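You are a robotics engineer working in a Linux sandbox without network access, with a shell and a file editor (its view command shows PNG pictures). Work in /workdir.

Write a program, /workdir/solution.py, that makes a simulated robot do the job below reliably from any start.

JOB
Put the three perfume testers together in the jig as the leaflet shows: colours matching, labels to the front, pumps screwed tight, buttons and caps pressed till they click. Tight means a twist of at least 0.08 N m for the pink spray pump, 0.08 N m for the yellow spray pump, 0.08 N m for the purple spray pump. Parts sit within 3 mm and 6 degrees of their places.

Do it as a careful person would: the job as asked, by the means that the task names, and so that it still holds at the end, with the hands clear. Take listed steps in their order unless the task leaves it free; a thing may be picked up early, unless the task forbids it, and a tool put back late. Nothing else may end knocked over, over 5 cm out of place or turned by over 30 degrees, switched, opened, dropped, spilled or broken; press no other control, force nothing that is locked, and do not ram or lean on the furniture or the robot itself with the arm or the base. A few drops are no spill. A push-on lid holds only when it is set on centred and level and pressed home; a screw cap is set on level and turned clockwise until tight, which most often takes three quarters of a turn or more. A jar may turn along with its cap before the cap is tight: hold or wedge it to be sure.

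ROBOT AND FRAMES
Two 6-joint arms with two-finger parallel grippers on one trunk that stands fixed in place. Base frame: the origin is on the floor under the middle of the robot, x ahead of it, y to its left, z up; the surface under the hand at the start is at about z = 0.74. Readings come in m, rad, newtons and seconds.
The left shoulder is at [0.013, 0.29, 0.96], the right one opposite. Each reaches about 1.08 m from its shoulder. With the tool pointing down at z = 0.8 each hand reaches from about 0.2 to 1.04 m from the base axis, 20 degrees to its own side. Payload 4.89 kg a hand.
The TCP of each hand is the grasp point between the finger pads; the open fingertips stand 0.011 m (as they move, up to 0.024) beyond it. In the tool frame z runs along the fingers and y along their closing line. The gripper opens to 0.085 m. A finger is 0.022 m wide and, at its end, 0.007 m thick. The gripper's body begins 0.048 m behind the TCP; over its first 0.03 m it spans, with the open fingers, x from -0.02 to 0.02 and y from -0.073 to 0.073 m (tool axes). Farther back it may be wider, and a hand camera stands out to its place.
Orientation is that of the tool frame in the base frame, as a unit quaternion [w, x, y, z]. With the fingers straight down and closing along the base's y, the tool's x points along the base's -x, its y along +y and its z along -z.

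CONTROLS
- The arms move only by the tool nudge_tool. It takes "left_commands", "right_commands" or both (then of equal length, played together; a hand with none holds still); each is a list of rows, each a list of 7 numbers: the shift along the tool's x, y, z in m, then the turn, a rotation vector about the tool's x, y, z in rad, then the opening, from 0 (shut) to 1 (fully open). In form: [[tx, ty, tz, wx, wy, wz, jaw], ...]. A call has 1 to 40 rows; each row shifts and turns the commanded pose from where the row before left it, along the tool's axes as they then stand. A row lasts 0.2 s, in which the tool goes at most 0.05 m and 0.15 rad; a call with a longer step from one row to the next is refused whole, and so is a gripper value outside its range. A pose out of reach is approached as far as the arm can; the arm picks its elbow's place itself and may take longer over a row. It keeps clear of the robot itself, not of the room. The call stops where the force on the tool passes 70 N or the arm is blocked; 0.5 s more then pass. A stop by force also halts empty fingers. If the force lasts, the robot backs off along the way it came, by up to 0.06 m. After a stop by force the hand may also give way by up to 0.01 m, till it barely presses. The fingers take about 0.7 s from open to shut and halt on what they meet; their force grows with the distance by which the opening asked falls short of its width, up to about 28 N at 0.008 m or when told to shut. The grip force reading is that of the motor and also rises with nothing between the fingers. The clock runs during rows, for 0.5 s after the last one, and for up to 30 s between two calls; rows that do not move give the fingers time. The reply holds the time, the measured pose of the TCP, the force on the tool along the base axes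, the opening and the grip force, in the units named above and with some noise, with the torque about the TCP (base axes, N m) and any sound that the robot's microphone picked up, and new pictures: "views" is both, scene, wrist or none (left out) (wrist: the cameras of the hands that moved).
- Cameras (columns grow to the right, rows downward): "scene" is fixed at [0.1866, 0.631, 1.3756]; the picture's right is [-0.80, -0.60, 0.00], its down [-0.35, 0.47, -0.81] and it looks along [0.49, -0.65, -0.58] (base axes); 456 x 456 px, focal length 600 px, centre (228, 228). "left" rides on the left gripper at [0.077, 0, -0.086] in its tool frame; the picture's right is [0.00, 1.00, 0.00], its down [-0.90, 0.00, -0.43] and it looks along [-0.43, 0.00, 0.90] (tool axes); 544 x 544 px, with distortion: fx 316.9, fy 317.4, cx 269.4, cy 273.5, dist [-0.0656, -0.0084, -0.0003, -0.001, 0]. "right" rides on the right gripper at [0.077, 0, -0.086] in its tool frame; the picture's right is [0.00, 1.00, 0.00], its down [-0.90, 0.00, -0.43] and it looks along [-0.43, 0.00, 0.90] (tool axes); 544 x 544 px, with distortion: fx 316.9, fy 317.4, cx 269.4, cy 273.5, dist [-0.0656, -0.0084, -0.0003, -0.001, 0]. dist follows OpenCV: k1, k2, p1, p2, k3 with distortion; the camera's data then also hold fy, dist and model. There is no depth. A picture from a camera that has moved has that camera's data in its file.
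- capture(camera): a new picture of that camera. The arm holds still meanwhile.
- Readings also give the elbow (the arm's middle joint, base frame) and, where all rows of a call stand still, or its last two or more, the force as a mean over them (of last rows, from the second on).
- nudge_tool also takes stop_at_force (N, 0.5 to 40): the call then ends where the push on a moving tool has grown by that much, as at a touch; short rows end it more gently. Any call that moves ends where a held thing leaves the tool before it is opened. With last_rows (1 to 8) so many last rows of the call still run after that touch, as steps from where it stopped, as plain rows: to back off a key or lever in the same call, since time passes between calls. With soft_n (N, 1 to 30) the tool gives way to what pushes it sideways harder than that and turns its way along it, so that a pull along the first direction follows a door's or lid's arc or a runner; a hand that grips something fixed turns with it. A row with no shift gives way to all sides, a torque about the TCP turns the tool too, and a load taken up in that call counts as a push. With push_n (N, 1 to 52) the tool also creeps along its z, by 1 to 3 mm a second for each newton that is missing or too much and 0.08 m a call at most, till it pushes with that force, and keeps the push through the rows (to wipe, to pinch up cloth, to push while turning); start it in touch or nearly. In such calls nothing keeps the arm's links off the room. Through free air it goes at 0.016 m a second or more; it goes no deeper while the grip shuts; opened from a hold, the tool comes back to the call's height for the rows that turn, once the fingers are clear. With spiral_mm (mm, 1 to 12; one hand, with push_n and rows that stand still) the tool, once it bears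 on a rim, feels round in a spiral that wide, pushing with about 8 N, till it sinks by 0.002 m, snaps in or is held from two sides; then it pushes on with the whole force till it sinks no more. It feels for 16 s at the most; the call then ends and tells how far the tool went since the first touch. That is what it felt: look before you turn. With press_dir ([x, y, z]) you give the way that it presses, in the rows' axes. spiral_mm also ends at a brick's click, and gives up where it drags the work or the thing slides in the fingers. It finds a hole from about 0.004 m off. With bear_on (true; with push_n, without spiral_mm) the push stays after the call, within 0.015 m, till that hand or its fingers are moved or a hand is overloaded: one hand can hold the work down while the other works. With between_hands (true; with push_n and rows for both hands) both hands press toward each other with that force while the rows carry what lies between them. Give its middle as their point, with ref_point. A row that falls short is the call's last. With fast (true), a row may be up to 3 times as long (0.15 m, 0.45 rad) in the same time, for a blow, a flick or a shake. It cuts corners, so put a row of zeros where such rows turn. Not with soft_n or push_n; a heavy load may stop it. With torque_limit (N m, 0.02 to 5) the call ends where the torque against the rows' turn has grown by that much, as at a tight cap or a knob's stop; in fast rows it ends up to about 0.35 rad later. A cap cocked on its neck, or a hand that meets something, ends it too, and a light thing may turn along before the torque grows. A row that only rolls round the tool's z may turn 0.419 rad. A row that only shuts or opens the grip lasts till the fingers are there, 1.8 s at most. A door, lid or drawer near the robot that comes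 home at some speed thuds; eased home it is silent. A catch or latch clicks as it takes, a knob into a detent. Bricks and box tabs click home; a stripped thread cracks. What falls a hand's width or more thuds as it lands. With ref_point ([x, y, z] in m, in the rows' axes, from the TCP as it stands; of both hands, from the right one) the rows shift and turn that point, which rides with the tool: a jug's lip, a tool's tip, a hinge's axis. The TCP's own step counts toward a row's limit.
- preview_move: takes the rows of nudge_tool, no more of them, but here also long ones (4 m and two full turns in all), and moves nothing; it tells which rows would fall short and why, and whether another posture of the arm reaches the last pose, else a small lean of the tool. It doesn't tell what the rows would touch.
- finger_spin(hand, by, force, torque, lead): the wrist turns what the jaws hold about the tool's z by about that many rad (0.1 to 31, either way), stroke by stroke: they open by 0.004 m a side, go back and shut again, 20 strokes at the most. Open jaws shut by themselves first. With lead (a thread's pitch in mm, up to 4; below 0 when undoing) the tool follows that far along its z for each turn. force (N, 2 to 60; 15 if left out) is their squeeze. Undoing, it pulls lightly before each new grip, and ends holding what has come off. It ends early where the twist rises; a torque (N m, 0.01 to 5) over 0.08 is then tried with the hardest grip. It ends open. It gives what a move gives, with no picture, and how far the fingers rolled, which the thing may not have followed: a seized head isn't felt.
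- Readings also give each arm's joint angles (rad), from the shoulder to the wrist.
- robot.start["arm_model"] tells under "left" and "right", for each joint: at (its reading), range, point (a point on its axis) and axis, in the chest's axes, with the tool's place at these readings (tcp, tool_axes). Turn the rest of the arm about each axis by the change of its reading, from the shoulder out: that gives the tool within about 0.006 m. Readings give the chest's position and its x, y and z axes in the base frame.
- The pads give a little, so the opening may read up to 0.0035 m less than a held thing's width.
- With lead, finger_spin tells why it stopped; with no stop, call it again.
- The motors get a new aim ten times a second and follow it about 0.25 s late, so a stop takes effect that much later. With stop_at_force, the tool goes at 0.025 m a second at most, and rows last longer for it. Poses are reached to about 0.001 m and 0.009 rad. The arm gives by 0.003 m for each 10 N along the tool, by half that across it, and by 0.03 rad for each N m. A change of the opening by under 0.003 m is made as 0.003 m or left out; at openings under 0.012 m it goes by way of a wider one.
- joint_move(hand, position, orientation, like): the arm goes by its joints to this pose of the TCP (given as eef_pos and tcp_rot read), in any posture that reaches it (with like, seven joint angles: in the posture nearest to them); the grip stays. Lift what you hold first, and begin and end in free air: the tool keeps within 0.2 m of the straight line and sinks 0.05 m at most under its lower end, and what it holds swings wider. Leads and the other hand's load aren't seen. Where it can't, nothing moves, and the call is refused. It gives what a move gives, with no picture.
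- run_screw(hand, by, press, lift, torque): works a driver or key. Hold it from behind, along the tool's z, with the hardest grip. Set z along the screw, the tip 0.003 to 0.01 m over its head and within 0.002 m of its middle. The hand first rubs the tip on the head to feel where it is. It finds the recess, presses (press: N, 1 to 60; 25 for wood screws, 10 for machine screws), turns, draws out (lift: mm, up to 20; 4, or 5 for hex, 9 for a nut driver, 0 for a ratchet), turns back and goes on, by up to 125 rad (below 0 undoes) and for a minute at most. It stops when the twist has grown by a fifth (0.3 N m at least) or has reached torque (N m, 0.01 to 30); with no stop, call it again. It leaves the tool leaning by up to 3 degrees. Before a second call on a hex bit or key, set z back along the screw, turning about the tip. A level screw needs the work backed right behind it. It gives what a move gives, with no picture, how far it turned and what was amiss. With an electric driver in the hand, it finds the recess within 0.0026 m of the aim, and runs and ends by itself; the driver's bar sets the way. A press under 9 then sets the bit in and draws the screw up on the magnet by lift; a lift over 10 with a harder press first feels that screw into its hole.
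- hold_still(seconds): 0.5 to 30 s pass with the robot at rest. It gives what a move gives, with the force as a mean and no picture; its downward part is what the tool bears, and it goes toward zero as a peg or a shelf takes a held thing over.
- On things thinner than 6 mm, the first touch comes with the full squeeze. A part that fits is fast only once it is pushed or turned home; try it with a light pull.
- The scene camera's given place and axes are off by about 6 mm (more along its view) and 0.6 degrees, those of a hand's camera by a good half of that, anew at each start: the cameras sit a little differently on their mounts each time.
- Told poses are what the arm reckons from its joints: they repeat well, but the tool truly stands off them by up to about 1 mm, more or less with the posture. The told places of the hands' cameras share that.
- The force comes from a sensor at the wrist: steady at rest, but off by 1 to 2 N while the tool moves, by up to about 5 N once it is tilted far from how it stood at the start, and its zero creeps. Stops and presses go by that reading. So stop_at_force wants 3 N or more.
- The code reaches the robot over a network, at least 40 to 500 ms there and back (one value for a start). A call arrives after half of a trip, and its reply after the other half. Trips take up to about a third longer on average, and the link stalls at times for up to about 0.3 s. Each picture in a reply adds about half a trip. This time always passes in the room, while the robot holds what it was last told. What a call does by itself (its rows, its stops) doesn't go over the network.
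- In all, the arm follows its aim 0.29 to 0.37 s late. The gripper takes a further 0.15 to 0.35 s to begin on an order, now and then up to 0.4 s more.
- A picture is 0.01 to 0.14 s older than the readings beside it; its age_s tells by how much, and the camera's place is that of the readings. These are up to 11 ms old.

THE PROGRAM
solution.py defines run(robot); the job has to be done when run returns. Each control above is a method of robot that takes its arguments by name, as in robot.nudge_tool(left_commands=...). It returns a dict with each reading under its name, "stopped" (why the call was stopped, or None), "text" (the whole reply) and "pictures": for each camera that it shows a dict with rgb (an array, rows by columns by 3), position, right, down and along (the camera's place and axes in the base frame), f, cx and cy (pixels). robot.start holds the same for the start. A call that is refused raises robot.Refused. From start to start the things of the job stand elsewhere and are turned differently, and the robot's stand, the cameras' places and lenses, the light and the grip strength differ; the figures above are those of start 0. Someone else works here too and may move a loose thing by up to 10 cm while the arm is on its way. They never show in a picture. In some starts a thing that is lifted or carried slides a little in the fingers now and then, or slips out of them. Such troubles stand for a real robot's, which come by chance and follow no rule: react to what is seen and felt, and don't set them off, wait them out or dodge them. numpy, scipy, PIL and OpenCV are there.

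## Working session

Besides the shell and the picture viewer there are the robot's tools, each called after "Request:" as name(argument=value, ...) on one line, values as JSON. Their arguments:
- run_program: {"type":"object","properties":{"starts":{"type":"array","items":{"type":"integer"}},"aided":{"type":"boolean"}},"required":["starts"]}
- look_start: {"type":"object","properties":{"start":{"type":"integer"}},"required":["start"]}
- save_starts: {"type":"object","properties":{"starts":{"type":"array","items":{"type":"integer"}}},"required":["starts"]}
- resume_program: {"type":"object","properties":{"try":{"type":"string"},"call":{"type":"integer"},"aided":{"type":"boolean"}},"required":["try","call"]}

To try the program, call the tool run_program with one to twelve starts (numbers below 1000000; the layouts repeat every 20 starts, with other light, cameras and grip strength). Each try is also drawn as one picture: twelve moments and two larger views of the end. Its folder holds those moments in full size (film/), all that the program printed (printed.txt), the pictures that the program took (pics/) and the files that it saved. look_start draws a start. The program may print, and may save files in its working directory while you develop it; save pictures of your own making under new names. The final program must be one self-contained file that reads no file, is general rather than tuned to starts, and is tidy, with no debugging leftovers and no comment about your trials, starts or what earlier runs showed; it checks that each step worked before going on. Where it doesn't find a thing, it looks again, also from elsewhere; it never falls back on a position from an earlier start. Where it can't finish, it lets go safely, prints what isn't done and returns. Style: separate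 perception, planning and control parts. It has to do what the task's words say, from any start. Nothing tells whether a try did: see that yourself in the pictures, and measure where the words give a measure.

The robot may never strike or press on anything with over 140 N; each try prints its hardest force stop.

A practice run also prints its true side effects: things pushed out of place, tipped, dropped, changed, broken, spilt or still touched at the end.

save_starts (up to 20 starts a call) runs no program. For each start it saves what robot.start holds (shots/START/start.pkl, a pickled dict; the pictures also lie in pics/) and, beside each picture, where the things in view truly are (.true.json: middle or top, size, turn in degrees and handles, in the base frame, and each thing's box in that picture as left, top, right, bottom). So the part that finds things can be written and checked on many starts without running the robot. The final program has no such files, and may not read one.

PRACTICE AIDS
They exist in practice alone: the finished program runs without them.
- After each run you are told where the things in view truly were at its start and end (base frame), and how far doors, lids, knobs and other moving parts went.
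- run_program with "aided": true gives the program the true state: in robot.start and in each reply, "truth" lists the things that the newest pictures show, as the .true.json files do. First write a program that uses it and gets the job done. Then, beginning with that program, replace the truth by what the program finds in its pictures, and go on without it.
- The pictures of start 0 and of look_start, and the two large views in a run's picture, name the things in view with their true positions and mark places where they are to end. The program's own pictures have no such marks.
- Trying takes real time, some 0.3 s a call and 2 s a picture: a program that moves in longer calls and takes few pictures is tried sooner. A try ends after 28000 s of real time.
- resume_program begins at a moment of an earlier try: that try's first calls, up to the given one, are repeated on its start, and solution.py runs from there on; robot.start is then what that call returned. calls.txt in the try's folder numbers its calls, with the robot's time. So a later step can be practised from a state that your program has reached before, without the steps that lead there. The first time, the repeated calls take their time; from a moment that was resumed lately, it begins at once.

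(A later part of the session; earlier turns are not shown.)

```bash
cd /workdir && ls && wc -l src/* && cat build.sh && ls runs | tail -20
```

```text
build.sh
dev
mont.py
pics
runs
shots
solution.py
src
src_old_011
src_old_012b
start0
v
  127 src/00_head.py
  177 src/10_things.py
   48 src/12_world.py
  105 src/20_picture.py
  133 src/22_fit.py
  207 src/24_find.py
  301 src/30_plan.py
  185 src/40_control.py
  203 src/45_scout.py
  202 src/50_job.py
 1688 total
#!/bin/bash
# ./build.sh dev  -> solution.py with tracing ; ./build.sh -> clean solution.py (note(...) lines removed)
cd /workdir
if [ "$1" = dev ]; then cat src/*.py dev/trace.py > solution.py; else cat src/*.py | grep -v '^ *note(' > solution.py; fi
python3 -c "import ast;ast.parse(open('solution.py').read())" && wc -l solution.py
011_start6
011_start7
011_start8
011_start9
012_start0
012_start1
012_start13
012_start14
012_start15
012_start16
012_start17
012_start18
012_start19
012_start2
012_start4
012_start5
013_start14
013_start18
013_start2
013_start4
```

```bash
cd /workdir && cat src/00_head* src/10_things* src/12_world*
```

```text
"""Assembles three perfume testers in their jig: bottles, pumps, buttons, caps.

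Parts of this file: geometry, the things of the job, perception, planning,
control, and the job itself. Lengths are in metres, angles in radians.
"""
from dataclasses import dataclass, replace
from itertools import islice

import cv2
import numpy as np
from scipy.spatial.transform import Rotation

# ---------------------------------------------------------------------------
# Geometry
# ---------------------------------------------------------------------------

X, Y, Z = np.eye(3)
HANDS = ("left", "right")


def turn(vector):
    return Rotation.from_rotvec(vector).as_matrix()


def turn_vector(matrix):
    return Rotation.from_matrix(matrix).as_rotvec()


def norm(vectors):
    return np.linalg.norm(vectors, axis=-1)


def wrap(angle, period=2 * np.pi):
    return (angle + period / 2) % period - period / 2


def heading(vector):
    return np.arctan2(vector[..., 1], vector[..., 0])


def ramp(value, zero, one):
    return np.clip((value - zero) / (one - zero), 0.0, 1.0)


@dataclass(frozen=True, eq=False)
class Pose:
    """A place p and axes R (as columns)."""
    p: np.ndarray
    R: np.ndarray

    def __call__(self, points):
        return points @ self.R.T + self.p

    def __matmul__(self, other):
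        return Pose(self(other.p), self.R @ other.R)

    def local(self, points):
        return (points - self.p) @ self.R

    def inverse(self):
        return Pose(-self.p @ self.R, self.R.T)

    def moved(self, shift, rotation=(0.0, 0.0, 0.0)):
        """This pose, shifted and turned about its own place along the outer axes."""
        return Pose(self.p + shift, turn(rotation) @ self.R)

    def turned_about(self, pivot, rotation):
        return Pose(pivot + turn(rotation) @ (self.p - pivot), turn(rotation) @ self.R)

    @property
    def axis(self):
        return self.R[:, 2]

    @property
    def yaw(self):
        return heading(self.R[:, 0])

    @property
    def stands(self):
        return self.R[2, 2] > 0.7

    @property
    def lies(self):
        return abs(self.R[2, 2]) <= 0.7


def upright(x, y, z, yaw=0.0):
    return Pose(np.array([x, y, z]), turn(yaw * Z))


def tool_axes(yaw, pitch):
    """Fingers down and closing level; pitch swings them toward the camera's side."""
    yaw, pitch = np.broadcast_arrays(yaw, pitch)
    ahead = np.stack([np.cos(yaw), np.sin(yaw), 0 * yaw], -1)
    c, s = np.cos(pitch)[..., None], np.sin(pitch)[..., None]
    return np.stack([s * Z - c * ahead, np.cross(Z, ahead), -s * ahead - c * Z], -1)


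def tool_pose(stance):
    """A stance is the TCP's x, y and z, then the tool's yaw and pitch."""
    return Pose(np.array(stance[:3], float), tool_axes(stance[3], stance[4]))


def raised(stance, height):
    return stance + np.array([0, 0, height, 0, 0])


def box(half_x, half_y, low, high):
    return np.array([[sx * half_x, sy * half_y, z]
                     for sx in (-1, 1) for sy in (-1, 1) for z in (low, high)])


def circle(radius, z, count=36):
    angle = np.arange(count) * 2 * np.pi / count
    return np.c_[radius * np.cos(angle), radius * np.sin(angle), np.full(count, z)]


def cylinder(radius, low, high):
    return np.r_[circle(radius, low), circle(radius, high)]


def rounded_box(half, corner, low, high):
    arcs = circle(corner, 0.0, 12) @ turn(np.pi / 12 * Z).T
    ring = arcs + np.sign(arcs) * (half - corner)
    return np.r_[ring + low * Z, ring + high * Z]


# ---------------------------------------------------------------------------
# The things of the job, and the gripper
# ---------------------------------------------------------------------------

TABLE = 0.74
COLOURS = ("pink", "yellow", "purple")  # the leaflet's order, from the robot's left


@dataclass(frozen=True, eq=False)
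class Piece:
    """A convex piece of one colour, whose outline can be looked for."""
    vertices: np.ndarray
    colour: str = "own"
    veiled_by: str = None  # a colour that may cover a part of it
    edges_above: float = -1.0  # below this height, shade blurs its outline


@dataclass(frozen=True)
class Solid:
    """An upright prism to keep clear of: a rectangle grown by a radius, maybe tapering."""
    low: float
    high: float
    half_x: float = 0.0
    half_y: float = 0.0
    radius: float = 0.0
    taper: float = 0.0

    def distance(self, points):
        x, y, z = points[..., 0], points[..., 1], points[..., 2]
        x = (abs(x) - self.half_x + self.taper * z) / np.hypot(1, self.taper)
        side = self._corner(x, abs(y) - self.half_y) - self.radius
        return self._corner(side, np.maximum(self.low - z, z - self.high))

    def corners(self):
        return box(self.half_x + self.radius, self.half_y + self.radius, self.low, self.high)

    @staticmethod
    def _corner(a, b):
        return np.hypot(np.maximum(a, 0), np.maximum(b, 0)) + np.minimum(np.maximum(a, b), 0)


@dataclass(frozen=True, eq=False)
class Fixture:
    """A thing that is not handled. Its x axis points away from the robot."""
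    name: str
    colour: str
    pieces: tuple
    solids: tuple
    plan_height: float  # the height at which it shows its ground plan best


JIG_HEIGHT, POCKET_PITCH, BLOCK_HEIGHT = 0.023, 0.07, 0.062
JIG = Fixture(
    "jig", "white", (Piece(box(0.0342, 0.1041, 0.0, JIG_HEIGHT), edges_above=JIG_HEIGHT - 1e-4),),
    (Solid(0.0, JIG_HEIGHT, 0.0346, 0.1041), Solid(0.0, 0.007, 0.011, 0.124)), 0.02)
BLOCK = Fixture(
    "pump block", "wood", (Piece(box(0.03, 0.087, 0.0, BLOCK_HEIGHT)),),
    (Solid(0.0, BLOCK_HEIGHT, 0.03, 0.087),), 0.04)
LEAFLET = Fixture(
    "leaflet", "white",
    (Piece(np.array([[x, y, z] for x, z in ((-0.0965, 0), (0, 0.265)) for y in (-0.21, 0.21)])),),
    (Solid(0.0, 0.265, 0.0965, 0.21, 0.005, taper=0.0965 / 0.265),), 0.0)


@dataclass(frozen=True, eq=False)
class Kind:
    """A kind of part. Its z axis is its own; a bottle's label is on its -x face."""
    name: str
    pieces: tuple
    solids: tuple
    width: float
    grip: float  # where on its axis the pads take it
    depth: float  # how far below that the pads end
    seat: float  # height of its origin over the table in the finished tester
    entry: float  # how far above its seat it first meets the tester
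    lead_in: float  # from this far above its seat, a slope guides it in
    inside: float  # it can come this near to its seat only by going in
    play: float  # how far off the axis it still goes in
    push: float  # the force, in newtons, that makes it click, if it does
    swatch: np.ndarray  # points at which it shows its colour truly
    underside: tuple = ()  # pieces that are hidden while it stands

    @property
    def height(self):
        return self.solids[0].high

    @property
    def lowest(self):
        return min(solid.low for solid in self.solids)

    def shown(self, pose):
        return self.pieces + (self.underside if pose.lies else ())

    def support(self, pose):
        """The height of what it rests on."""
        return pose.p[2] - (0.0 if pose.stands else self.width / 2 if pose.lies else self.height)


BOTTLE = Kind(
    "bottle",
    (Piece(rounded_box(0.0166, 0.004, 0.008, 0.0507), veiled_by="white"),
     Piece(cylinder(0.0085, 0.06, 0.074), "white")),
    (Solid(0.0, 0.06, 0.02, 0.02), Solid(0.06, 0.074, radius=0.0085)),
    width=0.04, grip=0.045, depth=0.015, swatch=cylinder(0.014, 0.02, 0.048),
    seat=0.008, entry=0.018, lead_in=0.016, inside=0.0065, play=0.0007, push=0)
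PUMP = Kind(
    "pump",
    (Piece(cylinder(0.0122, 0.0004, 0.0156)), Piece(cylinder(0.0019, 0.0156, 0.0258), "white")),
    (Solid(0.0, 0.016, radius=0.0125), Solid(-0.05, 0.026, radius=0.002)),
    width=0.025, grip=0.009, depth=0.0065, swatch=circle(0.007, 0.0156),
    seat=0.069, entry=0.063, lead_in=0.0, inside=0.0085, play=0.0015, push=0,
    underside=(Piece(cylinder(0.0016, -0.05, -0.012), "white"),))
BUTTON = Kind(
    "button", (Piece(cylinder(0.0074, 0.0002, 0.0133)),), (Solid(0.0, 0.014, radius=0.0075),),
    width=0.015, grip=0.008, depth=0.0055, swatch=circle(0.004, 0.012),
    seat=0.089, entry=0.006, lead_in=0.0, inside=0.004, play=0.001, push=10)
CAP = Kind(
    "cap", (Piece(np.r_[cylinder(0.0165, 0.0007, 0.04), circle(0.015, 0.0413)]),),
    (Solid(0.0, 0.041, radius=0.0165),),
    width=0.033, grip=0.026, depth=0.012, swatch=cylinder(0.01, 0.01, 0.035),
    seat=0.069, entry=0.034, lead_in=0.0152, inside=0.009, play=0.0008, push=16)
KINDS = (BOTTLE, PUMP, BUTTON, CAP)  # the leaflet's order of steps


@dataclass(eq=False)
class Part:
    kind: Kind
    tester: str  # the colour of the tester that it goes into
    pose: Pose = None  # where it rests, or was picked up; None while it is not found
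    lost_at: np.ndarray = None  # where it last was, if it has gone astray
    oriented: bool = False  # its label, or which end is open, has been seen
    fitted: bool = False

    def __str__(self):
        return f"{self.kind.name} of the {self.tester} tester"

    @property
    def colour(self):
        return "white" if self.kind is BUTTON else self.tester

    @property
    def tones(self):
        """The colours that it may seem to have, in shade or where it mirrors the wood."""
        if self.colour == "purple":
            return "purple", "pink"
        return ("yellow", "wood") if self.colour == "yellow" and self.kind is not PUMP else self.colour

    def middle(self, pose=None):
        return (pose or self.pose)(self.kind.pieces[0].vertices.mean(0))

    @property
    def disturbed(self):
        return self.lost_at is not None

    def lose(self, pose=None):
        """Gives up its pose; it is to be looked for anew, near there."""
        self.lost_at, self.pose, self.oriented, self.fitted = self.middle(pose), None, False, False


def finger_reach(gap):
    """How far the fingertips stand beyond the TCP at this opening."""
    return np.interp(gap, [0.025, 0.04, 0.06, 0.085], [0.024, 0.022, 0.0185, 0.011])


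def gripper_hulls(gap):
    """Convex hulls in the tool frame that cover the gripper as its camera sees it."""
    tip = finger_reach(gap)
    hulls = [np.r_[box(0.02, 0.02, -0.07, -0.055), box(0.03, 0.04, -0.09, -0.08)]]
    for side in (-Y, Y):
        face = side * gap / 2
        knuckle = box(0.019, 0.016, tip - 0.064, tip - 0.044) + face + side * 0.016
        hulls += [box(0.011, 0.004, tip - 0.038, tip) + face + side * 0.004,
                  np.r_[box(0.009, 0.006, tip - 0.03, tip - 0.008) + face + side * 0.007, knuckle],
                  np.r_[box(0.02, 0.03, -0.09, -0.07) + side * 0.043, knuckle]]
    return hulls


class World:
    """Where the things are, as far as it has been seen."""

    def __init__(self):
        self.fixtures = {}
        self.parts = [Part(kind, colour) for kind in KINDS for colour in COLOURS]

    def part(self, kind, tester):
        return next(p for p in self.parts if p.kind is kind and p.tester == tester)

    def pocket(self, tester, height):
        """The pose at a height over the table on the axis of a tester's pocket."""
        across = (1 - COLOURS.index(tester)) * POCKET_PITCH
        return self.fixtures[JIG] @ upright(0.0, across, height)

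    def seat(self, part):
        return self.pocket(part.tester, part.kind.seat)

    def solids(self, without=()):
        placed = list(self.fixtures.items())
        placed += [(part.kind, part.pose) for part in self.parts if part.pose and part not in without]
        return [(solid, pose) for thing, pose in placed if thing not in without for solid in thing.solids]

    def distance(self, points, without=()):
        """How far points are from the nearest thing on the table."""
        nearest = np.full(points.shape[:-1], np.inf)
        for solid, pose in self.solids(without):
            nearest = np.minimum(nearest, solid.distance(pose.local(points)))
        return nearest

    def leaflet_hides(self, point, eye):
        if LEAFLET not in self.fixtures:
            return False
        sight = self.fixtures[LEAFLET].local(np.linspace(point, eye, 40))
        return LEAFLET.solids[0].distance(sight).min() < 0.005

    def has_room(self, part, pose):
        """Whether a loose part could rest at this pose."""
        middle = part.middle(pose)
        if not (0.2 < middle[0] < 1.2 and abs(middle[1]) < 0.75):
            return False
        if part.kind.support(pose) > TABLE + BLOCK_HEIGHT / 2:
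            over_block = self.fixtures[BLOCK].local(middle) * (X + Y)
            if BLOCK.solids[0].distance(over_block) > 0.005:
                return False
        return self.distance(middle, without=(part,)) > 0.2 * part.kind.width
```

```bash
cd /workdir && cat src/30_plan*
```

```text
# ---------------------------------------------------------------------------
# Planning
# ---------------------------------------------------------------------------

SIDE = {"left": 1.0, "right": -1.0}
ARM_BASE = np.array([0.06, 0.42, 0.96])  # the left arm's; the right one's is opposite
UPPER_ARM, FOREARM, WRIST_ASIDE, WRIST_LINK, HAND_LENGTH = 0.425, 0.392, 0.134, 0.1, 0.242
MAX_STRETCH, MAX_ROLL, MAX_LEAN = 0.803, 2.95, 1.05
CAMERA_MOUNT = np.array([0.077, 0.0, -0.086])
PARKED_ARM = Solid(1.0, 1.6, 0.32, 0.15)  # the room that it takes up, about this middle:
PARKED_MIDDLE = {hand: np.array([0.21, 0.53 * SIDE[hand], 0.0]) for hand in HANDS}
OTHER = {"left": "right", "right": "left"}
PAD = 0.022  # a finger's width
OPEN = 0.085
RELEASE = 0.012  # how much wider than a part the fingers open to let it go
HOVER = 0.05  # height over a grasp from which the part is looked at
SIGHTING = 0.055  # height over the first touch from which the tester is looked at
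CARRY = 0.073  # height over the table that clears a loose part wherever it stands
YAWS = np.arange(-12, 12) * np.pi / 12
PITCHES = (0.0, -0.22, 0.22, -0.44, 0.44, 0.6, 0.7, 0.79, 0.88, 0.97)


def bearing(hand, wrist):
    """The heading of the plane in which the arm bends to put its wrist there."""
    offset = wrist - ARM_BASE * (1, SIDE[hand], 1)
    return heading(offset) + np.arcsin(np.clip(SIDE[hand] * WRIST_ASIDE / norm(offset[..., :2]), -1, 1))


def unwound(hand, stances):
    """The same stances, with their yaws within the wrist's one turn."""
    stances = np.array(stances, float)
    wrist = stances[..., :3] - HAND_LENGTH * tool_axes(stances[..., 3], stances[..., 4])[..., 2]
    plane = bearing(hand, wrist)
    stances[..., 3] = plane + wrap(stances[..., 3] - plane)
    return stances


def posture(hand, stances):
    """Whether the arm reaches the stances, how far it stretches, and points of its links."""
    axes = tool_axes(stances[..., 3], stances[..., 4])
    wrist = stances[..., :3] - HAND_LENGTH * axes[..., 2]
    plane = bearing(hand, wrist)
    normal = np.stack([-np.sin(plane), np.cos(plane), 0 * plane], -1)
    link = np.cross(axes[..., 2], normal)
    link /= norm(link)[..., None]
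    roll = np.arctan2((axes[..., 1] * -link).sum(-1), (axes[..., 0] * -link).sum(-1))
    roll += 2 * np.pi * np.round((stances[..., 3] - plane - roll) / (2 * np.pi))
    joint = wrist - WRIST_LINK * link
    span = joint + SIDE[hand] * WRIST_ASIDE * normal - ARM_BASE * (1, SIDE[hand], 1)
    stretch = norm(span)[..., None]
    near = (FOREARM ** 2 - UPPER_ARM ** 2 + stretch ** 2) / (2 * stretch)
    bend = np.sqrt(np.maximum(FOREARM ** 2 - near ** 2, 0))
    forearm = (bend * np.cross(span, normal) - near * span) / stretch
    forearm_end = joint + SIDE[hand] * 0.127 * normal
    points = [wrist, joint, forearm_end] + [forearm_end + share * forearm for share in (0.25, 0.5)]
    reached = (stretch[..., 0] < MAX_STRETCH) & (stretch[..., 0] > 0.22) & (abs(roll) < MAX_ROLL)
    return reached, stretch[..., 0], np.stack(points, -2)


def hand_spheres(gap):
    """Rows of x, y, z and radius in the tool frame: the fingertips', and all the others."""
    tip, face = finger_reach(gap), gap / 2
    tips, rest = [], [(0, 0, -0.1, 0.05), (0, 0, -0.16, 0.068), (0.083, 0, -0.098, 0.036)]
    for side in (-1, 1):
        tips += [(x, side * (face + 0.004), tip - back, 0.0045)
                 for x in (-0.007, 0, 0.007) for back in (0.004, 0.013, 0.024)]
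        rest += [(0, side * (face + 0.007), tip - 0.028, 0.009),
                 (0, side * (face + 0.012), tip - 0.046, 0.013),
                 (0, side * (face + 0.026), tip - 0.056, 0.012),
                 (0, side * 0.05, -0.075, 0.026)]
    return np.array(tips), np.array(rest)


def taps(kind, count, phase):
    """Errors of aim to try, the least first: rows of ahead, aside and turn."""
    k = np.arange(count)
    radius, angle = 0.8 * kind.play * np.sqrt(k + np.sign(k)), phase + 2.4 * (k - 1)
    return np.c_[1.25 * radius * np.cos(angle), 0.8 * radius * np.sin(angle),
                 0.015 * np.sin(1.7 * k) * ramp(k, 2, 8)]


def cheapest_first(options):
    """Those of the pairs of a cost and an option that can be had, in order."""
    return sorted((pair for pair in options if np.isfinite(pair[0])), key=lambda pair: pair[0])


@dataclass
class Grasp:
    hand: str
    stance: np.ndarray
    opening: float
    direct: bool = True  # the part needn't be set down on its way


class Planner:
    """Chooses grasps, looks and routes that the arms reach and that touch nothing."""

    def __init__(self, world):
        self.world = world
        self.tried = []  # parts with grasps of them; another attempt is better made another way

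    def clearance(self, hand, stances, gap, without=(), load=None, floor=0.0):
        """The least free space round the arm and its load; -1 where it doesn't reach."""
        reached, _, links = posture(hand, stances)
        tips, rest = hand_spheres(gap)
        carried = np.zeros((0, 4)) if load is None else np.c_[load, np.zeros(len(load))]
        spheres = np.r_[tips, rest, carried]
        axes = tool_axes(stances[..., 3], stances[..., 4])
        points = np.concatenate(
            [stances[..., None, :3] + spheres[:, :3] @ np.swapaxes(axes, -1, -2), links], -2)
        radii = np.r_[spheres[:, 3], np.full(links.shape[-2], 0.075)]
        free = np.full(reached.shape, -1.0)
        points = points[reached]
        over_table = (points[..., 2] - TABLE - floor - radii)[..., len(tips):]
        nearest = np.minimum(self.world.distance(points, without),
                             PARKED_ARM.distance(points - PARKED_MIDDLE[OTHER[hand]]))
        free[reached] = np.minimum((nearest - radii).min(-1), over_table.min(-1) + 0.003)
        return free

    def effort(self, hand, stances, gap, without, rise):
        """The cost of coming straight down to stances; infinite where that can't be done."""
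        column = np.stack([raised(stances, share * rise) for share in (0.0, 0.25, 0.5, 1.0)])
        free = self.clearance(hand, column, gap, without).min(0)
        stretch = posture(hand, stances)[1]
        roll = abs(stances[..., 3] - bearing(hand, stances[..., :3]))
        lean = abs(stances[..., 4])
        cost = (2 * ramp(free, 0.014, 0.002) + ramp(stretch, 0.75, MAX_STRETCH) + 0.08 * roll
                + ramp(roll, 2.6, MAX_ROLL) + 0.4 * ramp(lean, 0.1, 0.2) + 1.5 * lean ** 2)
        return np.where((free > 0.002) & (lean < MAX_LEAN), cost, np.inf)

    def routes(self, hand, start, goal, gap, without=(), load=None):
        """Rows of stances that lead up, across and down from start to goal, the best first."""
        levels = (0.0, 0.84, 0.87, 0.9, 0.93, 0.96, 1.0, 1.06)
        paths = []
        for first in sorted({max(start[2], level) for level in levels}):
            for last in sorted({max(goal[2], level) for level in levels}):
                a, b = raised(start, first - start[2]), raised(goal, last - goal[2])
                inward = (a + b) / 2
                inward[[0, 2]] = min(inward[0], 0.6), max(first, last)
                paths += [np.array([start, a, b, goal]), np.array([start, a, inward, b, goal])]
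        paths.sort(key=lambda path: norm(np.diff(path[:, :3], axis=0)).sum() + 0.01 * len(path))
        for margin, floor in ((0.022, CARRY), (0.022, 0.0), (0.008, 0.0)):
            for path in paths:
                across = np.concatenate([np.linspace(a, b, 20) for a, b in zip(path[1:-2], path[2:-1])])
                if self.clearance(hand, across, gap, without, load, floor).min() > margin:
                    yield path[1:]

    def grasps(self, part, pose):
        """Stances in which the pads close level across a part, by pitch and by yaw."""
        if pose.lies:
            yaws = heading(pose.axis) + np.array([0, np.pi])
        else:
            yaws = pose.yaw + (YAWS[::6] if part.kind is BOTTLE else YAWS)
        return self.grasp_stances(part, pose, *np.meshgrid(yaws, PITCHES))

    @staticmethod
    def grasp_stances(part, pose, yaw, pitch):
        """Stances that put the pads' ends, or their leading corners, deep round a part."""
        kind = part.kind
        corner = PAD / 2 * np.clip(pitch / 0.7, -1, 1)
        along, depth = np.full(np.shape(pitch), kind.grip), kind.depth
        if pose.lies:  # when it is stood up, the pads' other corners mustn't reach far below it
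            along, depth = np.maximum(along, 2 * abs(corner) * np.cos(pitch) - 0.003), 0.012
        grip = pose(along[..., None] * Z)
        dip = (PAD / 2 - abs(corner)) * abs(np.sin(pitch))
        depth = np.minimum(depth, grip[..., 2] - kind.support(pose) - 0.0025 - dip)
        axes = tool_axes(yaw, pitch)
        pad_end = finger_reach(kind.width) * axes[..., 2] - corner[..., None] * axes[..., 0]
        return np.concatenate([grip - depth[..., None] * Z - pad_end, np.stack([yaw, pitch], -1)], -1)

    @staticmethod
    def stances_for(hand, hold, place, yaws, lean=0.0):
        """Stances that put a held part's origin at a place, leaning it by lean from upright."""
        pitch = wrap(np.arctan2(hold.axis[0], -hold.axis[2]) + lean)
        yaws = np.atleast_1d(yaws)
        tcp = place - tool_axes(yaws, pitch) @ hold.p
        return unwound(hand, np.c_[tcp, yaws, np.full(len(yaws), pitch)])

    def seatings(self, hand, part, hold, seat, yaws):
        """Stances that put a held part at a seat; a bottle's label leaves only one."""
        if part.kind is BOTTLE:
            yaws = seat.yaw + heading(hold.R[1]) - np.pi / 2
        return self.stances_for(hand, hold, seat.p, yaws)

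    def fitting(self, hand, part, hold):
        """The cost and stance of the best way to put a held part on its tester."""
        stances = self.seatings(hand, part, hold, self.world.seat(part), YAWS)
        tester = [p for p in self.world.parts if p is part or (p.fitted and p.tester == part.tester)]
        cost = self.effort(hand, stances, part.kind.width + RELEASE, tester, part.kind.entry + SIGHTING)
        return cost.min(), stances[cost.argmin()]

    def dislike(self, part, hand, stances):
        """What speaks against grasps: the other hand's side, and earlier attempts like them."""
        cost = ramp(SIDE[hand] * stances[..., 1], 0.15, -0.15)
        for other, grasp in self.tried:
            if other is part and grasp.hand == hand:
                apart = stances - grasp.stance
                cost += (norm(apart[..., 3:]) < 0.4) * (0.7 + (norm(apart[..., :3]) < 0.03))
        return cost

    def pickings(self, part, pose):
        """The best grasp for each way to hold a part, with its cost, the cheapest first."""
        on_block = part.kind.support(pose) > TABLE + BLOCK_HEIGHT / 2
        without = (part, BLOCK) if on_block else (part,)
        openings, options = part.kind.width + np.array([0.02, 0.009]), []
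        for hand in HANDS:
            stances = unwound(hand, self.grasps(part, pose))
            if part.kind is BOTTLE or pose.lies:  # here each yaw gives another hold
                stances = stances.reshape(-1, 1, 5)
            costs = np.stack([self.effort(hand, stances, opening, without, HOVER) + narrow
                              for narrow, opening in enumerate(openings)], -1)
            for alike, cost in zip(stances, costs + self.dislike(part, hand, stances)[..., None]):
                yaw, narrow = np.unravel_index(cost.argmin(), cost.shape)
                options.append((cost.min(), Grasp(hand, alike[yaw], openings[narrow])))
        return cheapest_first(options)

    def best_grasp(self, part, pose, onward, limit=np.inf):
        """The cost and grasp of the cheapest way to pick a part up and go onward with it."""
        best = None
        for cost, grasp in self.pickings(part, pose):
            if cost >= limit:
                break
            cost += onward(grasp.hand, part, tool_pose(grasp.stance).inverse() @ pose)[0]
            if cost < limit:
                limit, best = cost, grasp
        return limit, best

    def direct_grasp(self, part, pose):
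        """The cost and grasp of taking a part straight to its tester."""
        if pose.stands or pose.lies and part.kind is not BOTTLE:  # a label is read upright
            return self.best_grasp(part, pose, self.fitting)
        return np.inf, None

    def rests(self, hand, part, hold):
        """Costs and stances of setting a held part down: the best for each way up and yaw."""
        kind, near, options = part.kind, part.pose.p, []
        spots = np.stack(np.mgrid[0.46:0.8:0.06, -0.36:0.43:0.06, TABLE:TABLE:1j], -1).reshape(-1, 3)
        spots = spots[self.world.distance(spots + 0.015 * Z, (part,)) > 0.07]
        spots = spots[np.argsort(norm(spots - near) + norm(spots - (0.6, 0.2 * SIDE[hand], TABLE)))[:6]]
        ways = []  # places for its origin, its lean from upright, and what that costs
        if kind is not PUMP:
            ways.append((spots, 0.0, 0.0))
        elif part.pose.stands:
            ways.append(([near], 0.0, 0.0))  # a pump stands only in the hole that it came from
        if kind is not BOTTLE or part.pose.lies:
            ways += [(spots + kind.width / 2 * Z, lean, 2.0) for lean in (-np.pi / 2, np.pi / 2)]
        if kind in (BUTTON, CAP):
            ways.append((spots + kind.height * Z, np.pi, 3.0))
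        for places, lean, extra in ways:
            stances = np.stack([self.stances_for(hand, hold, p, YAWS[::2], lean) for p in places], 1)
            pitch = stances[..., 4]
            tips = finger_reach(kind.width) * np.cos(pitch) + PAD / 2 * abs(np.sin(pitch))
            stances[..., 2] = np.maximum(stances[..., 2], TABLE + 0.002 + tips)
            costs = self.effort(hand, stances, kind.width + RELEASE, (part,), HOVER)
            pointing_away = tool_axes(stances[..., 3], pitch)[..., 0, :] @ hold.axis  # eases the next grasp
            costs += extra - pointing_away + norm(stances[..., :3] - near)
            options += [(cost.min(), alike[cost.argmin()]) for alike, cost in zip(stances, costs)]
        return cheapest_first(options)

    def way_station(self, hand, part, hold):
        """The cost and stance of setting a held part down, if possible where it can go on from."""
        rests = self.rests(hand, part, hold)
        for cost, stance in rests[:12]:
            onward, grasp = self.direct_grasp(part, tool_pose(stance) @ hold)
            if grasp:
                return cost + onward, stance
        return (rests[0][0] + 15, rests[0][1]) if rests else (np.inf, None)

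    def grasp(self, part):
        """A grasp that takes a part to its tester, or else to a better place on the table."""
        cost, direct = self.direct_grasp(part, part.pose)
        _, detour = self.best_grasp(part, part.pose, self.way_station, cost - 2)
        return replace(detour, direct=False) if detour else direct

    def adjusted(self, grasp, part):
        """The stance of the same grasp, on the part as it has now been seen."""
        yaw = grasp.stance[3]
        if part.pose.lies:
            yaw += wrap(heading(part.pose.axis) - yaw, np.pi)
        elif part.kind is BOTTLE:
            yaw += wrap(part.pose.yaw - yaw, np.pi / 2)
        return self.grasp_stances(part, part.pose, yaw, grasp.stance[4])

    def look(self, point, side, slant, hands=HANDS):
        """A hand and stance whose camera sees a point from a side, at a slant from upright."""
        options = np.array([(side + turned, distance, 2 * abs(turned) + 5 * distance)
                            for turned in (0, -0.3, 0.3, -0.6, 0.6) for distance in (0.24, 0.29, 0.35)])
        sides, distance, cost = options.T
        eyes = point + distance[:, None] * np.c_[
            np.sin(slant) * np.cos(sides), np.sin(slant) * np.sin(sides), np.full(len(sides), np.cos(slant))]
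        tcp = eyes - tool_axes(sides + np.pi, 0.0) @ CAMERA_MOUNT
        best = (np.inf, None)
        for hand in hands:
            stances = unwound(hand, np.c_[tcp, sides + np.pi, 0 * sides])
            total = np.where(self.clearance(hand, stances, OPEN) > 0.025,
                             cost + 2 * ramp(SIDE[hand] * point[1], 0.1, -0.2), np.inf)
            if total.min() < best[0]:
                best = (total.min(), (hand, stances[total.argmin()]))
        return best[1]
```

```bash
cd /workdir && cat src/40_control* src/45_scout*
```

```text
# ---------------------------------------------------------------------------
# Control
# ---------------------------------------------------------------------------

SAFE_HEIGHT = 1.04  # the fingers clear the leaflet
PARKED = {hand: np.array([0.45, 0.48 * SIDE[hand], SAFE_HEIGHT, 0.0, 0.0]) for hand in HANDS}
SQUEEZE = 0.01  # an opening this far short of a part's width gives the full grip


class Setback(Exception):
    """A step did not work out; it may be tried again."""


class Arm:
    """Moves one arm by stances, and takes the pictures of its camera."""

    def __init__(self, robot, hand):
        self.robot, self.hand, self.camera = robot, hand, Camera()
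        self.reply = robot.start
        self.opening = self.gap
        self.clicked = False
        self.aim = self.stance = None
        self._take_measured()

    @property
    def gap(self):
        return self.reply[f"{self.hand}_finger_gap"]

    @property
    def tool(self):
        axes = Rotation.from_quat(np.roll(self.reply[f"{self.hand}_tcp_rot"], -1)).as_matrix()
        return Pose(np.array(self.reply[f"{self.hand}_eef_pos"]), axes)

    def _take_measured(self):
        """Goes on from the measured pose, after the arm has left the commanded one."""
        self.aim = self.tool
        axes = self.aim.R
        self.stance = unwound(self.hand, np.r_[
            self.aim.p, heading(axes[:, 1]) - np.pi / 2, np.arctan2(axes[2, 0], -axes[2, 2])])

    def _poses(self, path, step, swing):
        """Poses along a path of stances, no farther apart than a step and a swing."""
        stances, poses = np.vstack([self.stance, path]), []
        for start, goal in zip(stances, stances[1:]):
            count = np.ceil(max(norm((goal - start)[:3]) / step, norm((goal - start)[3:]) / swing))
            poses += map(tool_pose, np.linspace(start, goal, int(count) + 1)[1:])
        return poses

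    def _rows(self, poses):
        steps = [last.inverse() @ pose for last, pose in zip([self.aim] + poses, poses)]
        return [[*step.p.tolist(), *turn_vector(step.R).tolist(), min(float(self.opening) / OPEN, 1.0)]
                for step in steps]

    def _send(self, rows, **options):
        for first in range(0, len(rows), 40):
            self.reply = self.robot.nudge_tool(**{f"{self.hand}_commands": rows[first:first + 40]}, **options)
            self.clicked |= any(sound in str(self.reply.get("heard")) for sound in ("snap", "click"))
            if self.reply["stopped"]:
                self._take_measured()
                return False
        return True

    def can_follow(self, path):
        rows = self._rows(self._poses(path, 0.1, 0.4) or [self.aim])
        return "fall short" not in self.robot.preview_move(**{f"{self.hand}_commands": rows})["text"]

    def move(self, path, step=0.035, rest=1, **options):
        """Goes through stances, then rests for some rows; False if it didn't get there."""
        poses, self.stance = self._poses(path, step, 0.12), np.atleast_2d(path)[-1]
        poses += [tool_pose(self.stance)] * max(rest, not poses)
        rows, self.aim = self._rows(poses), poses[-1]
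        if not self._send(rows, **options):
            return False
        miss = self.tool.p - self.aim.p
        twist = turn_vector(self.tool.R @ self.aim.R.T)
        if norm(miss) > 0.012 or norm(twist) > 0.06:
            self._take_measured()
            return False
        self.aim = self.aim.moved((0.9 if norm(miss) > 0.0015 else 0.4) * miss, 0.4 * twist)
        return True

    def go(self, path, **options):
        if not self.move(path, **options):
            raise Setback(self.reply["stopped"] or f"the {self.hand} arm fell short")

    def rise(self, height, rest=1):
        self.go(raised(self.stance, height), step=0.015, rest=rest)

    def settle(self, stance, within):
        """Goes to a stance and corrects until the TCP is that close to it sideways."""
        for _ in range(7):
            self.go(stance)
            if norm((self.tool.p - stance[:3])[:2]) < within:
                break

    def press(self, stance, force):
        """Creeps toward a stance until something pushes back; True if something did."""
        return not self.move(stance, step=0.02, rest=0, stop_at_force=force)

    def set_opening(self, opening):
        self.opening = opening
        self._send(self._rows([self.aim]))

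    def spin(self, angle, **options):
        """Turns what is between the fingers; gives how far they rolled, and if it came tight."""
        self.reply = self.robot.finger_spin(hand=self.hand, by=angle, **options)
        self.opening = self.gap
        self._take_measured()
        return abs(self.reply.get("fingers rolled", 0.0)), "torque" in str(self.reply["stopped"])

    def look(self):
        shot = self.robot.capture(camera=self.hand)["pictures"][self.hand]
        self.camera.learn_mount(self.tool, shot)
        return Picture(shot, self.camera, self.gap)


class Hands:
    """Both arms, of which one at a time is out over the table, and what that one holds."""

    def __init__(self, robot, planner):
        self.planner = planner
        self.arms = {hand: Arm(robot, hand) for hand in HANDS}
        self.arm = self.arms["right"]
        self.held = self.hold = None  # a part, and its pose in the tool's frame

    def raise_both(self):
        for arm in self.arms.values():
            arm.go(raised(arm.stance, max(SAFE_HEIGHT - arm.stance[2], 0)))

    def park(self):
        self.travel(PARKED[self.arm.hand], OPEN)

    def use(self, hand):
        if self.arm.hand != hand:
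            self.park()
            self.arm = self.arms[hand]
        return self.arm

    def try_travel(self, goal, opening=None):
        """Goes to a stance by a free route, with what the hand holds; False if there is none."""
        arm, without, load, rest = self.arm, (), None, 2
        if self.held:
            without = (self.held,)
            load = self.hold(np.concatenate([solid.corners() for solid in self.held.kind.solids]))
        routes = self.planner.routes(arm.hand, arm.stance, goal, max(arm.gap, opening or 0), without, load)
        path = next(filter(arm.can_follow, islice(routes, 30)), None)
        if path is None:
            return False
        if opening is not None and abs(opening - arm.opening) > 0.001:
            if path[0][2] > arm.stance[2]:
                arm.go(path[0], rest=0)
            arm.opening, rest = opening, 3
        arm.go(path, rest=rest)
        return True

    def travel(self, goal, opening=None):
        if not self.try_travel(goal, opening):
            raise Setback(f"there is no free way for the {self.arm.hand} arm")

    def grip(self, part):
        """Shuts the fingers on a part that is between them; False if they didn't meet it."""
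        arm, opening = self.arm, self.arm.opening
        arm.set_opening(part.kind.width - SQUEEZE)
        if abs(arm.gap - part.kind.width) > 0.003:
            arm.set_opening(opening)
            return False
        hold = arm.tool.inverse() @ part.pose
        hold = hold.moved(-hold(part.kind.grip * Z)[1] * Y)
        self.held, self.hold = part, as_gripped(arm.look(), part, hold)
        return True

    def check_grip(self):
        """Makes sure that the fingers are still kept apart by what they took."""
        felt = "left the tool" in str(self.arm.reply["stopped"])
        if self.held and (felt or self.arm.gap < self.held.kind.width - SQUEEZE / 2):
            self.held.lose(self.arm.tool @ self.hold)
            self.held = None
            raise Setback("it slipped from the fingers")

    def release(self, pose):
        self.check_grip()
        self.arm.set_opening(self.held.kind.width + RELEASE)
        self.held.pose, self.held = pose, None


# ---------------------------------------------------------------------------
# Looking about
# ---------------------------------------------------------------------------

SURVEY = {"left": [(0.56, 0.1), (0.8, 0.14), (0.82, 0.42), (0.55, 0.4)],
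          "right": [(0.56, -0.1), (0.8, -0.14), (0.8, -0.34), (0.55, -0.34)]}
SURVEY_SHIFTS = ((0.0, 0.0, 0.0), (-0.15, -0.03, 0.0), (-0.05, 0.04, 2.0))  # ahead, outward, yaw
HOLLOW = 0.33  # an end with more relief than this is open
JIG_VIEWS = ((0.02, 0.08, 0.13, 0.0), (0.02, -0.08, 0.13, 0.0), (0.0, 0.0, 0.14, 1.4),  # x, y, z, roll
             (0.0, 0.0, 0.16, 2.7), (0.0, 0.0, 0.16, -2.7), (0.0, 0.0, 0.14, -1.4))


class Scout:
    """Takes the hands' cameras to where they see the things, and keeps the world true."""

    def __init__(self, world, planner, hands):
        self.world, self.planner, self.hands = world, planner, hands
        self.pictures = []  # the latest ones, for as long as nothing has moved

    def look_from(self, hand, stance):
        """A picture from a stance, or None if the hand has no way there."""
        arm = self.hands.use(hand)
        if not self.hands.try_travel(stance, OPEN):
            return None
        self.pictures = self.pictures[-11:] + [arm.look()]
        return self.pictures[-1]

    def look_at(self, point, side, slant):
        """A picture of a point from a side, or None if no camera gets there."""
        view = self.planner.look(point, side, slant)
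        return view and self.look_from(*view)

    def survey(self, shift):
        """Pictures of the whole table from above."""
        self.pictures = []
        for hand in HANDS:
            ahead, aside, yaw = np.multiply(shift, (1, SIDE[hand], SIDE[hand]))
            for x, y in SURVEY[hand]:
                self.look_from(hand, np.array([x + ahead, y + aside, SAFE_HEIGHT, yaw, 0.0]))

    def take_stock(self):
        """Finds the fixtures, the true seats of the cameras, and the parts that show."""
        fixtures = self.world.fixtures
        for shift in SURVEY_SHIFTS:
            self.survey(shift)
            for fixture in (JIG, BLOCK, LEAFLET):
                pose = fixtures.get(fixture) or find_fixture(self.pictures, fixture)
                if pose:
                    fixtures[fixture] = pose
            if len(fixtures) == 3:
                break
        else:
            raise Setback("the jig, the pump block and the leaflet were not all found")
        survey = list(self.pictures)
        first, second = (self.calibrate_camera(hand, survey) for hand in reversed(HANDS))
        fixtures[JIG] = upright(*(first.p + second.p) / 2, (first.yaw + second.yaw) / 2)
        fixtures[BLOCK] = fit(survey, BLOCK.pieces, BLOCK.colour, fixtures[BLOCK])
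        self.pictures = survey
        self.find_missing()
        note("survey", self.world)
        for bottle in self.world.parts:
            if bottle.kind is BOTTLE and bottle.pose:
                self.read_label(bottle)

    def calibrate_camera(self, hand, survey):
        """Finds a camera's true seat from pictures of the jig; gives the jig's pose by them."""
        camera, jig = self.hands.arms[hand].camera, self.world.fixtures[JIG]
        pictures = [picture for picture in survey if picture.camera is camera]
        for *offset, roll in JIG_VIEWS:
            place = jig(np.array(offset))
            stance = np.r_[place, roll and bearing(hand, place) + roll, 0.0]
            if self.planner.clearance(hand, stance[None], OPEN)[0] > 0.025 and self.look_from(hand, stance):
                pictures.append(self.pictures[-1])
        jig = calibrate(camera, pictures, jig)
        if agreement(pictures, JIG.pieces, JIG.colour, jig)[1] < 0.6:
            raise Setback(f"the {hand} camera's pictures of the jig don't agree")
        camera.calibrated = True
        for picture in pictures:
            picture.refresh()
        return jig

    def find_missing(self):
        """Looks in the latest pictures for the parts whose places aren't known."""
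        for part in self.world.parts:
            if part.pose is None:
                part.pose = find_part(self.pictures, part, self.world, part.disturbed)

    def look_round(self, part):
        """Looks closely from three sides at the place where a part was last known to be."""
        self.pictures = []
        for side in (np.pi, np.pi / 2, -np.pi / 2):
            self.look_at(np.r_[part.lost_at[:2], TABLE + 0.08], side, 0.25)
        self.notice_moves(self.pictures)
        self.find_missing()
        seat = self.world.seat(part)
        if part.pose is None and norm((part.lost_at - seat.p)[:2]) < 0.03:
            part.pose = track(self.pictures, part, seat)
        note("refound", part, part.pose)

    def locate(self, part):
        """Looks for a part where it went astray, then all over the table, then where it shows."""
        if part.pose is None and part.disturbed:
            self.look_round(part)
        for shift in SURVEY_SHIFTS:
            if part.pose is None:
                self.survey(shift)
                self.notice_moves(self.pictures)
                self.find_missing()
        if part.pose and part.disturbed and norm((part.middle() - part.lost_at)[:2]) > 0.05:
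            part.lose()
            self.look_round(part)
        if part.pose is None:
            raise Setback("it was not found")

    def notice_moves(self, pictures, but=None):
        """Takes note of loose parts that are seen away from their places; True if any are."""
        moved = False
        for part in self.world.parts:
            if part.pose and not part.fitted and part is not but:
                pose = moved_to(pictures, part, self.world)
                if pose:
                    note("moved", part, pose)
                    part.lose()
                    part.pose, moved = pose, True
        return moved

    def follow(self, part, pictures, within):
        """A part's pose in new pictures; it has to be about where it was."""
        pose = track(pictures, part, part.pose)
        if pose is None or norm(part.middle(pose) - part.middle()) > within:
            part.lose()
            raise Setback("it is not where it was")
        return pose

    def look_again(self, part, side, slant):
        picture = self.look_at(part.middle(), side, slant)
        if picture:
            self.follow(part, [picture], 0.006)

    def read_label(self, bottle):
        """Turns a bottle's pose to its label, if that shows; gives the signs of its sides."""
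        signs = label_signs(self.pictures, self.world, bottle)
        pose = turned_to_label(bottle.pose, signs)
        bottle.pose, bottle.oriented = pose or bottle.pose, bool(pose)
        return signs

    def find_label(self, bottle):
        """Looks at a bottle's sides, the least known first, until it is seen which has the label."""
        sides, tried = bottle.pose.yaw + np.pi + np.arange(4) * np.pi / 2, np.zeros(4)
        while True:
            signs = self.read_label(bottle)
            note("label", bottle, signs, bottle.oriented)
            if bottle.oriented:
                return
            if tried.all():
                bottle.lose()
                raise Setback("its label was not seen")
            quarter = (3 * abs(signs) + 0.3 * np.cos(sides) + 10 * tried).argmin()
            tried[quarter] = 1
            self.look_again(bottle, sides[quarter], 0.75)

    def find_open_end(self, part):
        """Looks at the ends of a cap or button, and turns its pose to suit."""
        sides = heading(part.pose.axis) + np.array([0, np.pi]) if part.pose.lies else [np.pi]
        for side in sides:
            self.look_again(part, side, 0.8 if part.pose.lies else 0.25)
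        ways = (part.pose, end_over_end(part, part.pose))
        relief = [end_relief(self.pictures[-len(sides):], self.world, part, pose) for pose in ways]
        note("relief", part, relief)
        part.pose = ways[np.argmax([HOLLOW if value is None else value for value in relief])]
        part.oriented = True

    def orient(self, part):
        """Finds out what a part's outline doesn't tell: where its label is, or which end is open."""
        if part.kind is BOTTLE and not part.oriented and part.pose.stands:
            self.find_label(part)
        if part.kind in (BUTTON, CAP) and not part.oriented and (part.pose.lies or part.disturbed):
            self.find_open_end(part)

    def confirm(self, part):
        """Makes sure that a part has stayed on its tester, a bottle with its label to the front."""
        seat = self.world.seat(part)
        self.pictures = [self.hands.arm.look()]
        note("done", part, self.pictures[0])
        for side in (np.pi, 2.0, -2.0):
            pose = track(self.pictures[-1:], part, seat)
            if pose and norm(pose.p - seat.p) < 0.004:
                break
            self.look_at(part.middle(), side, 0.5)
        else:
            self.survey(SURVEY_SHIFTS[0])
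            elsewhere = find_part(self.pictures, part, self.world)
            if elsewhere:
                part.lose(elsewhere)
                raise Setback("it did not stay on its tester")
        if part.kind is BOTTLE:
            self.look_at(part.middle(), seat.yaw + np.pi, 0.75)
            note("front", part, label_signs(self.pictures[-1:], self.world, part))
            if label_signs(self.pictures[-1:], self.world, part)[0] < 0:
                part.oriented = False
                raise Setback("its label is not to the front")
```

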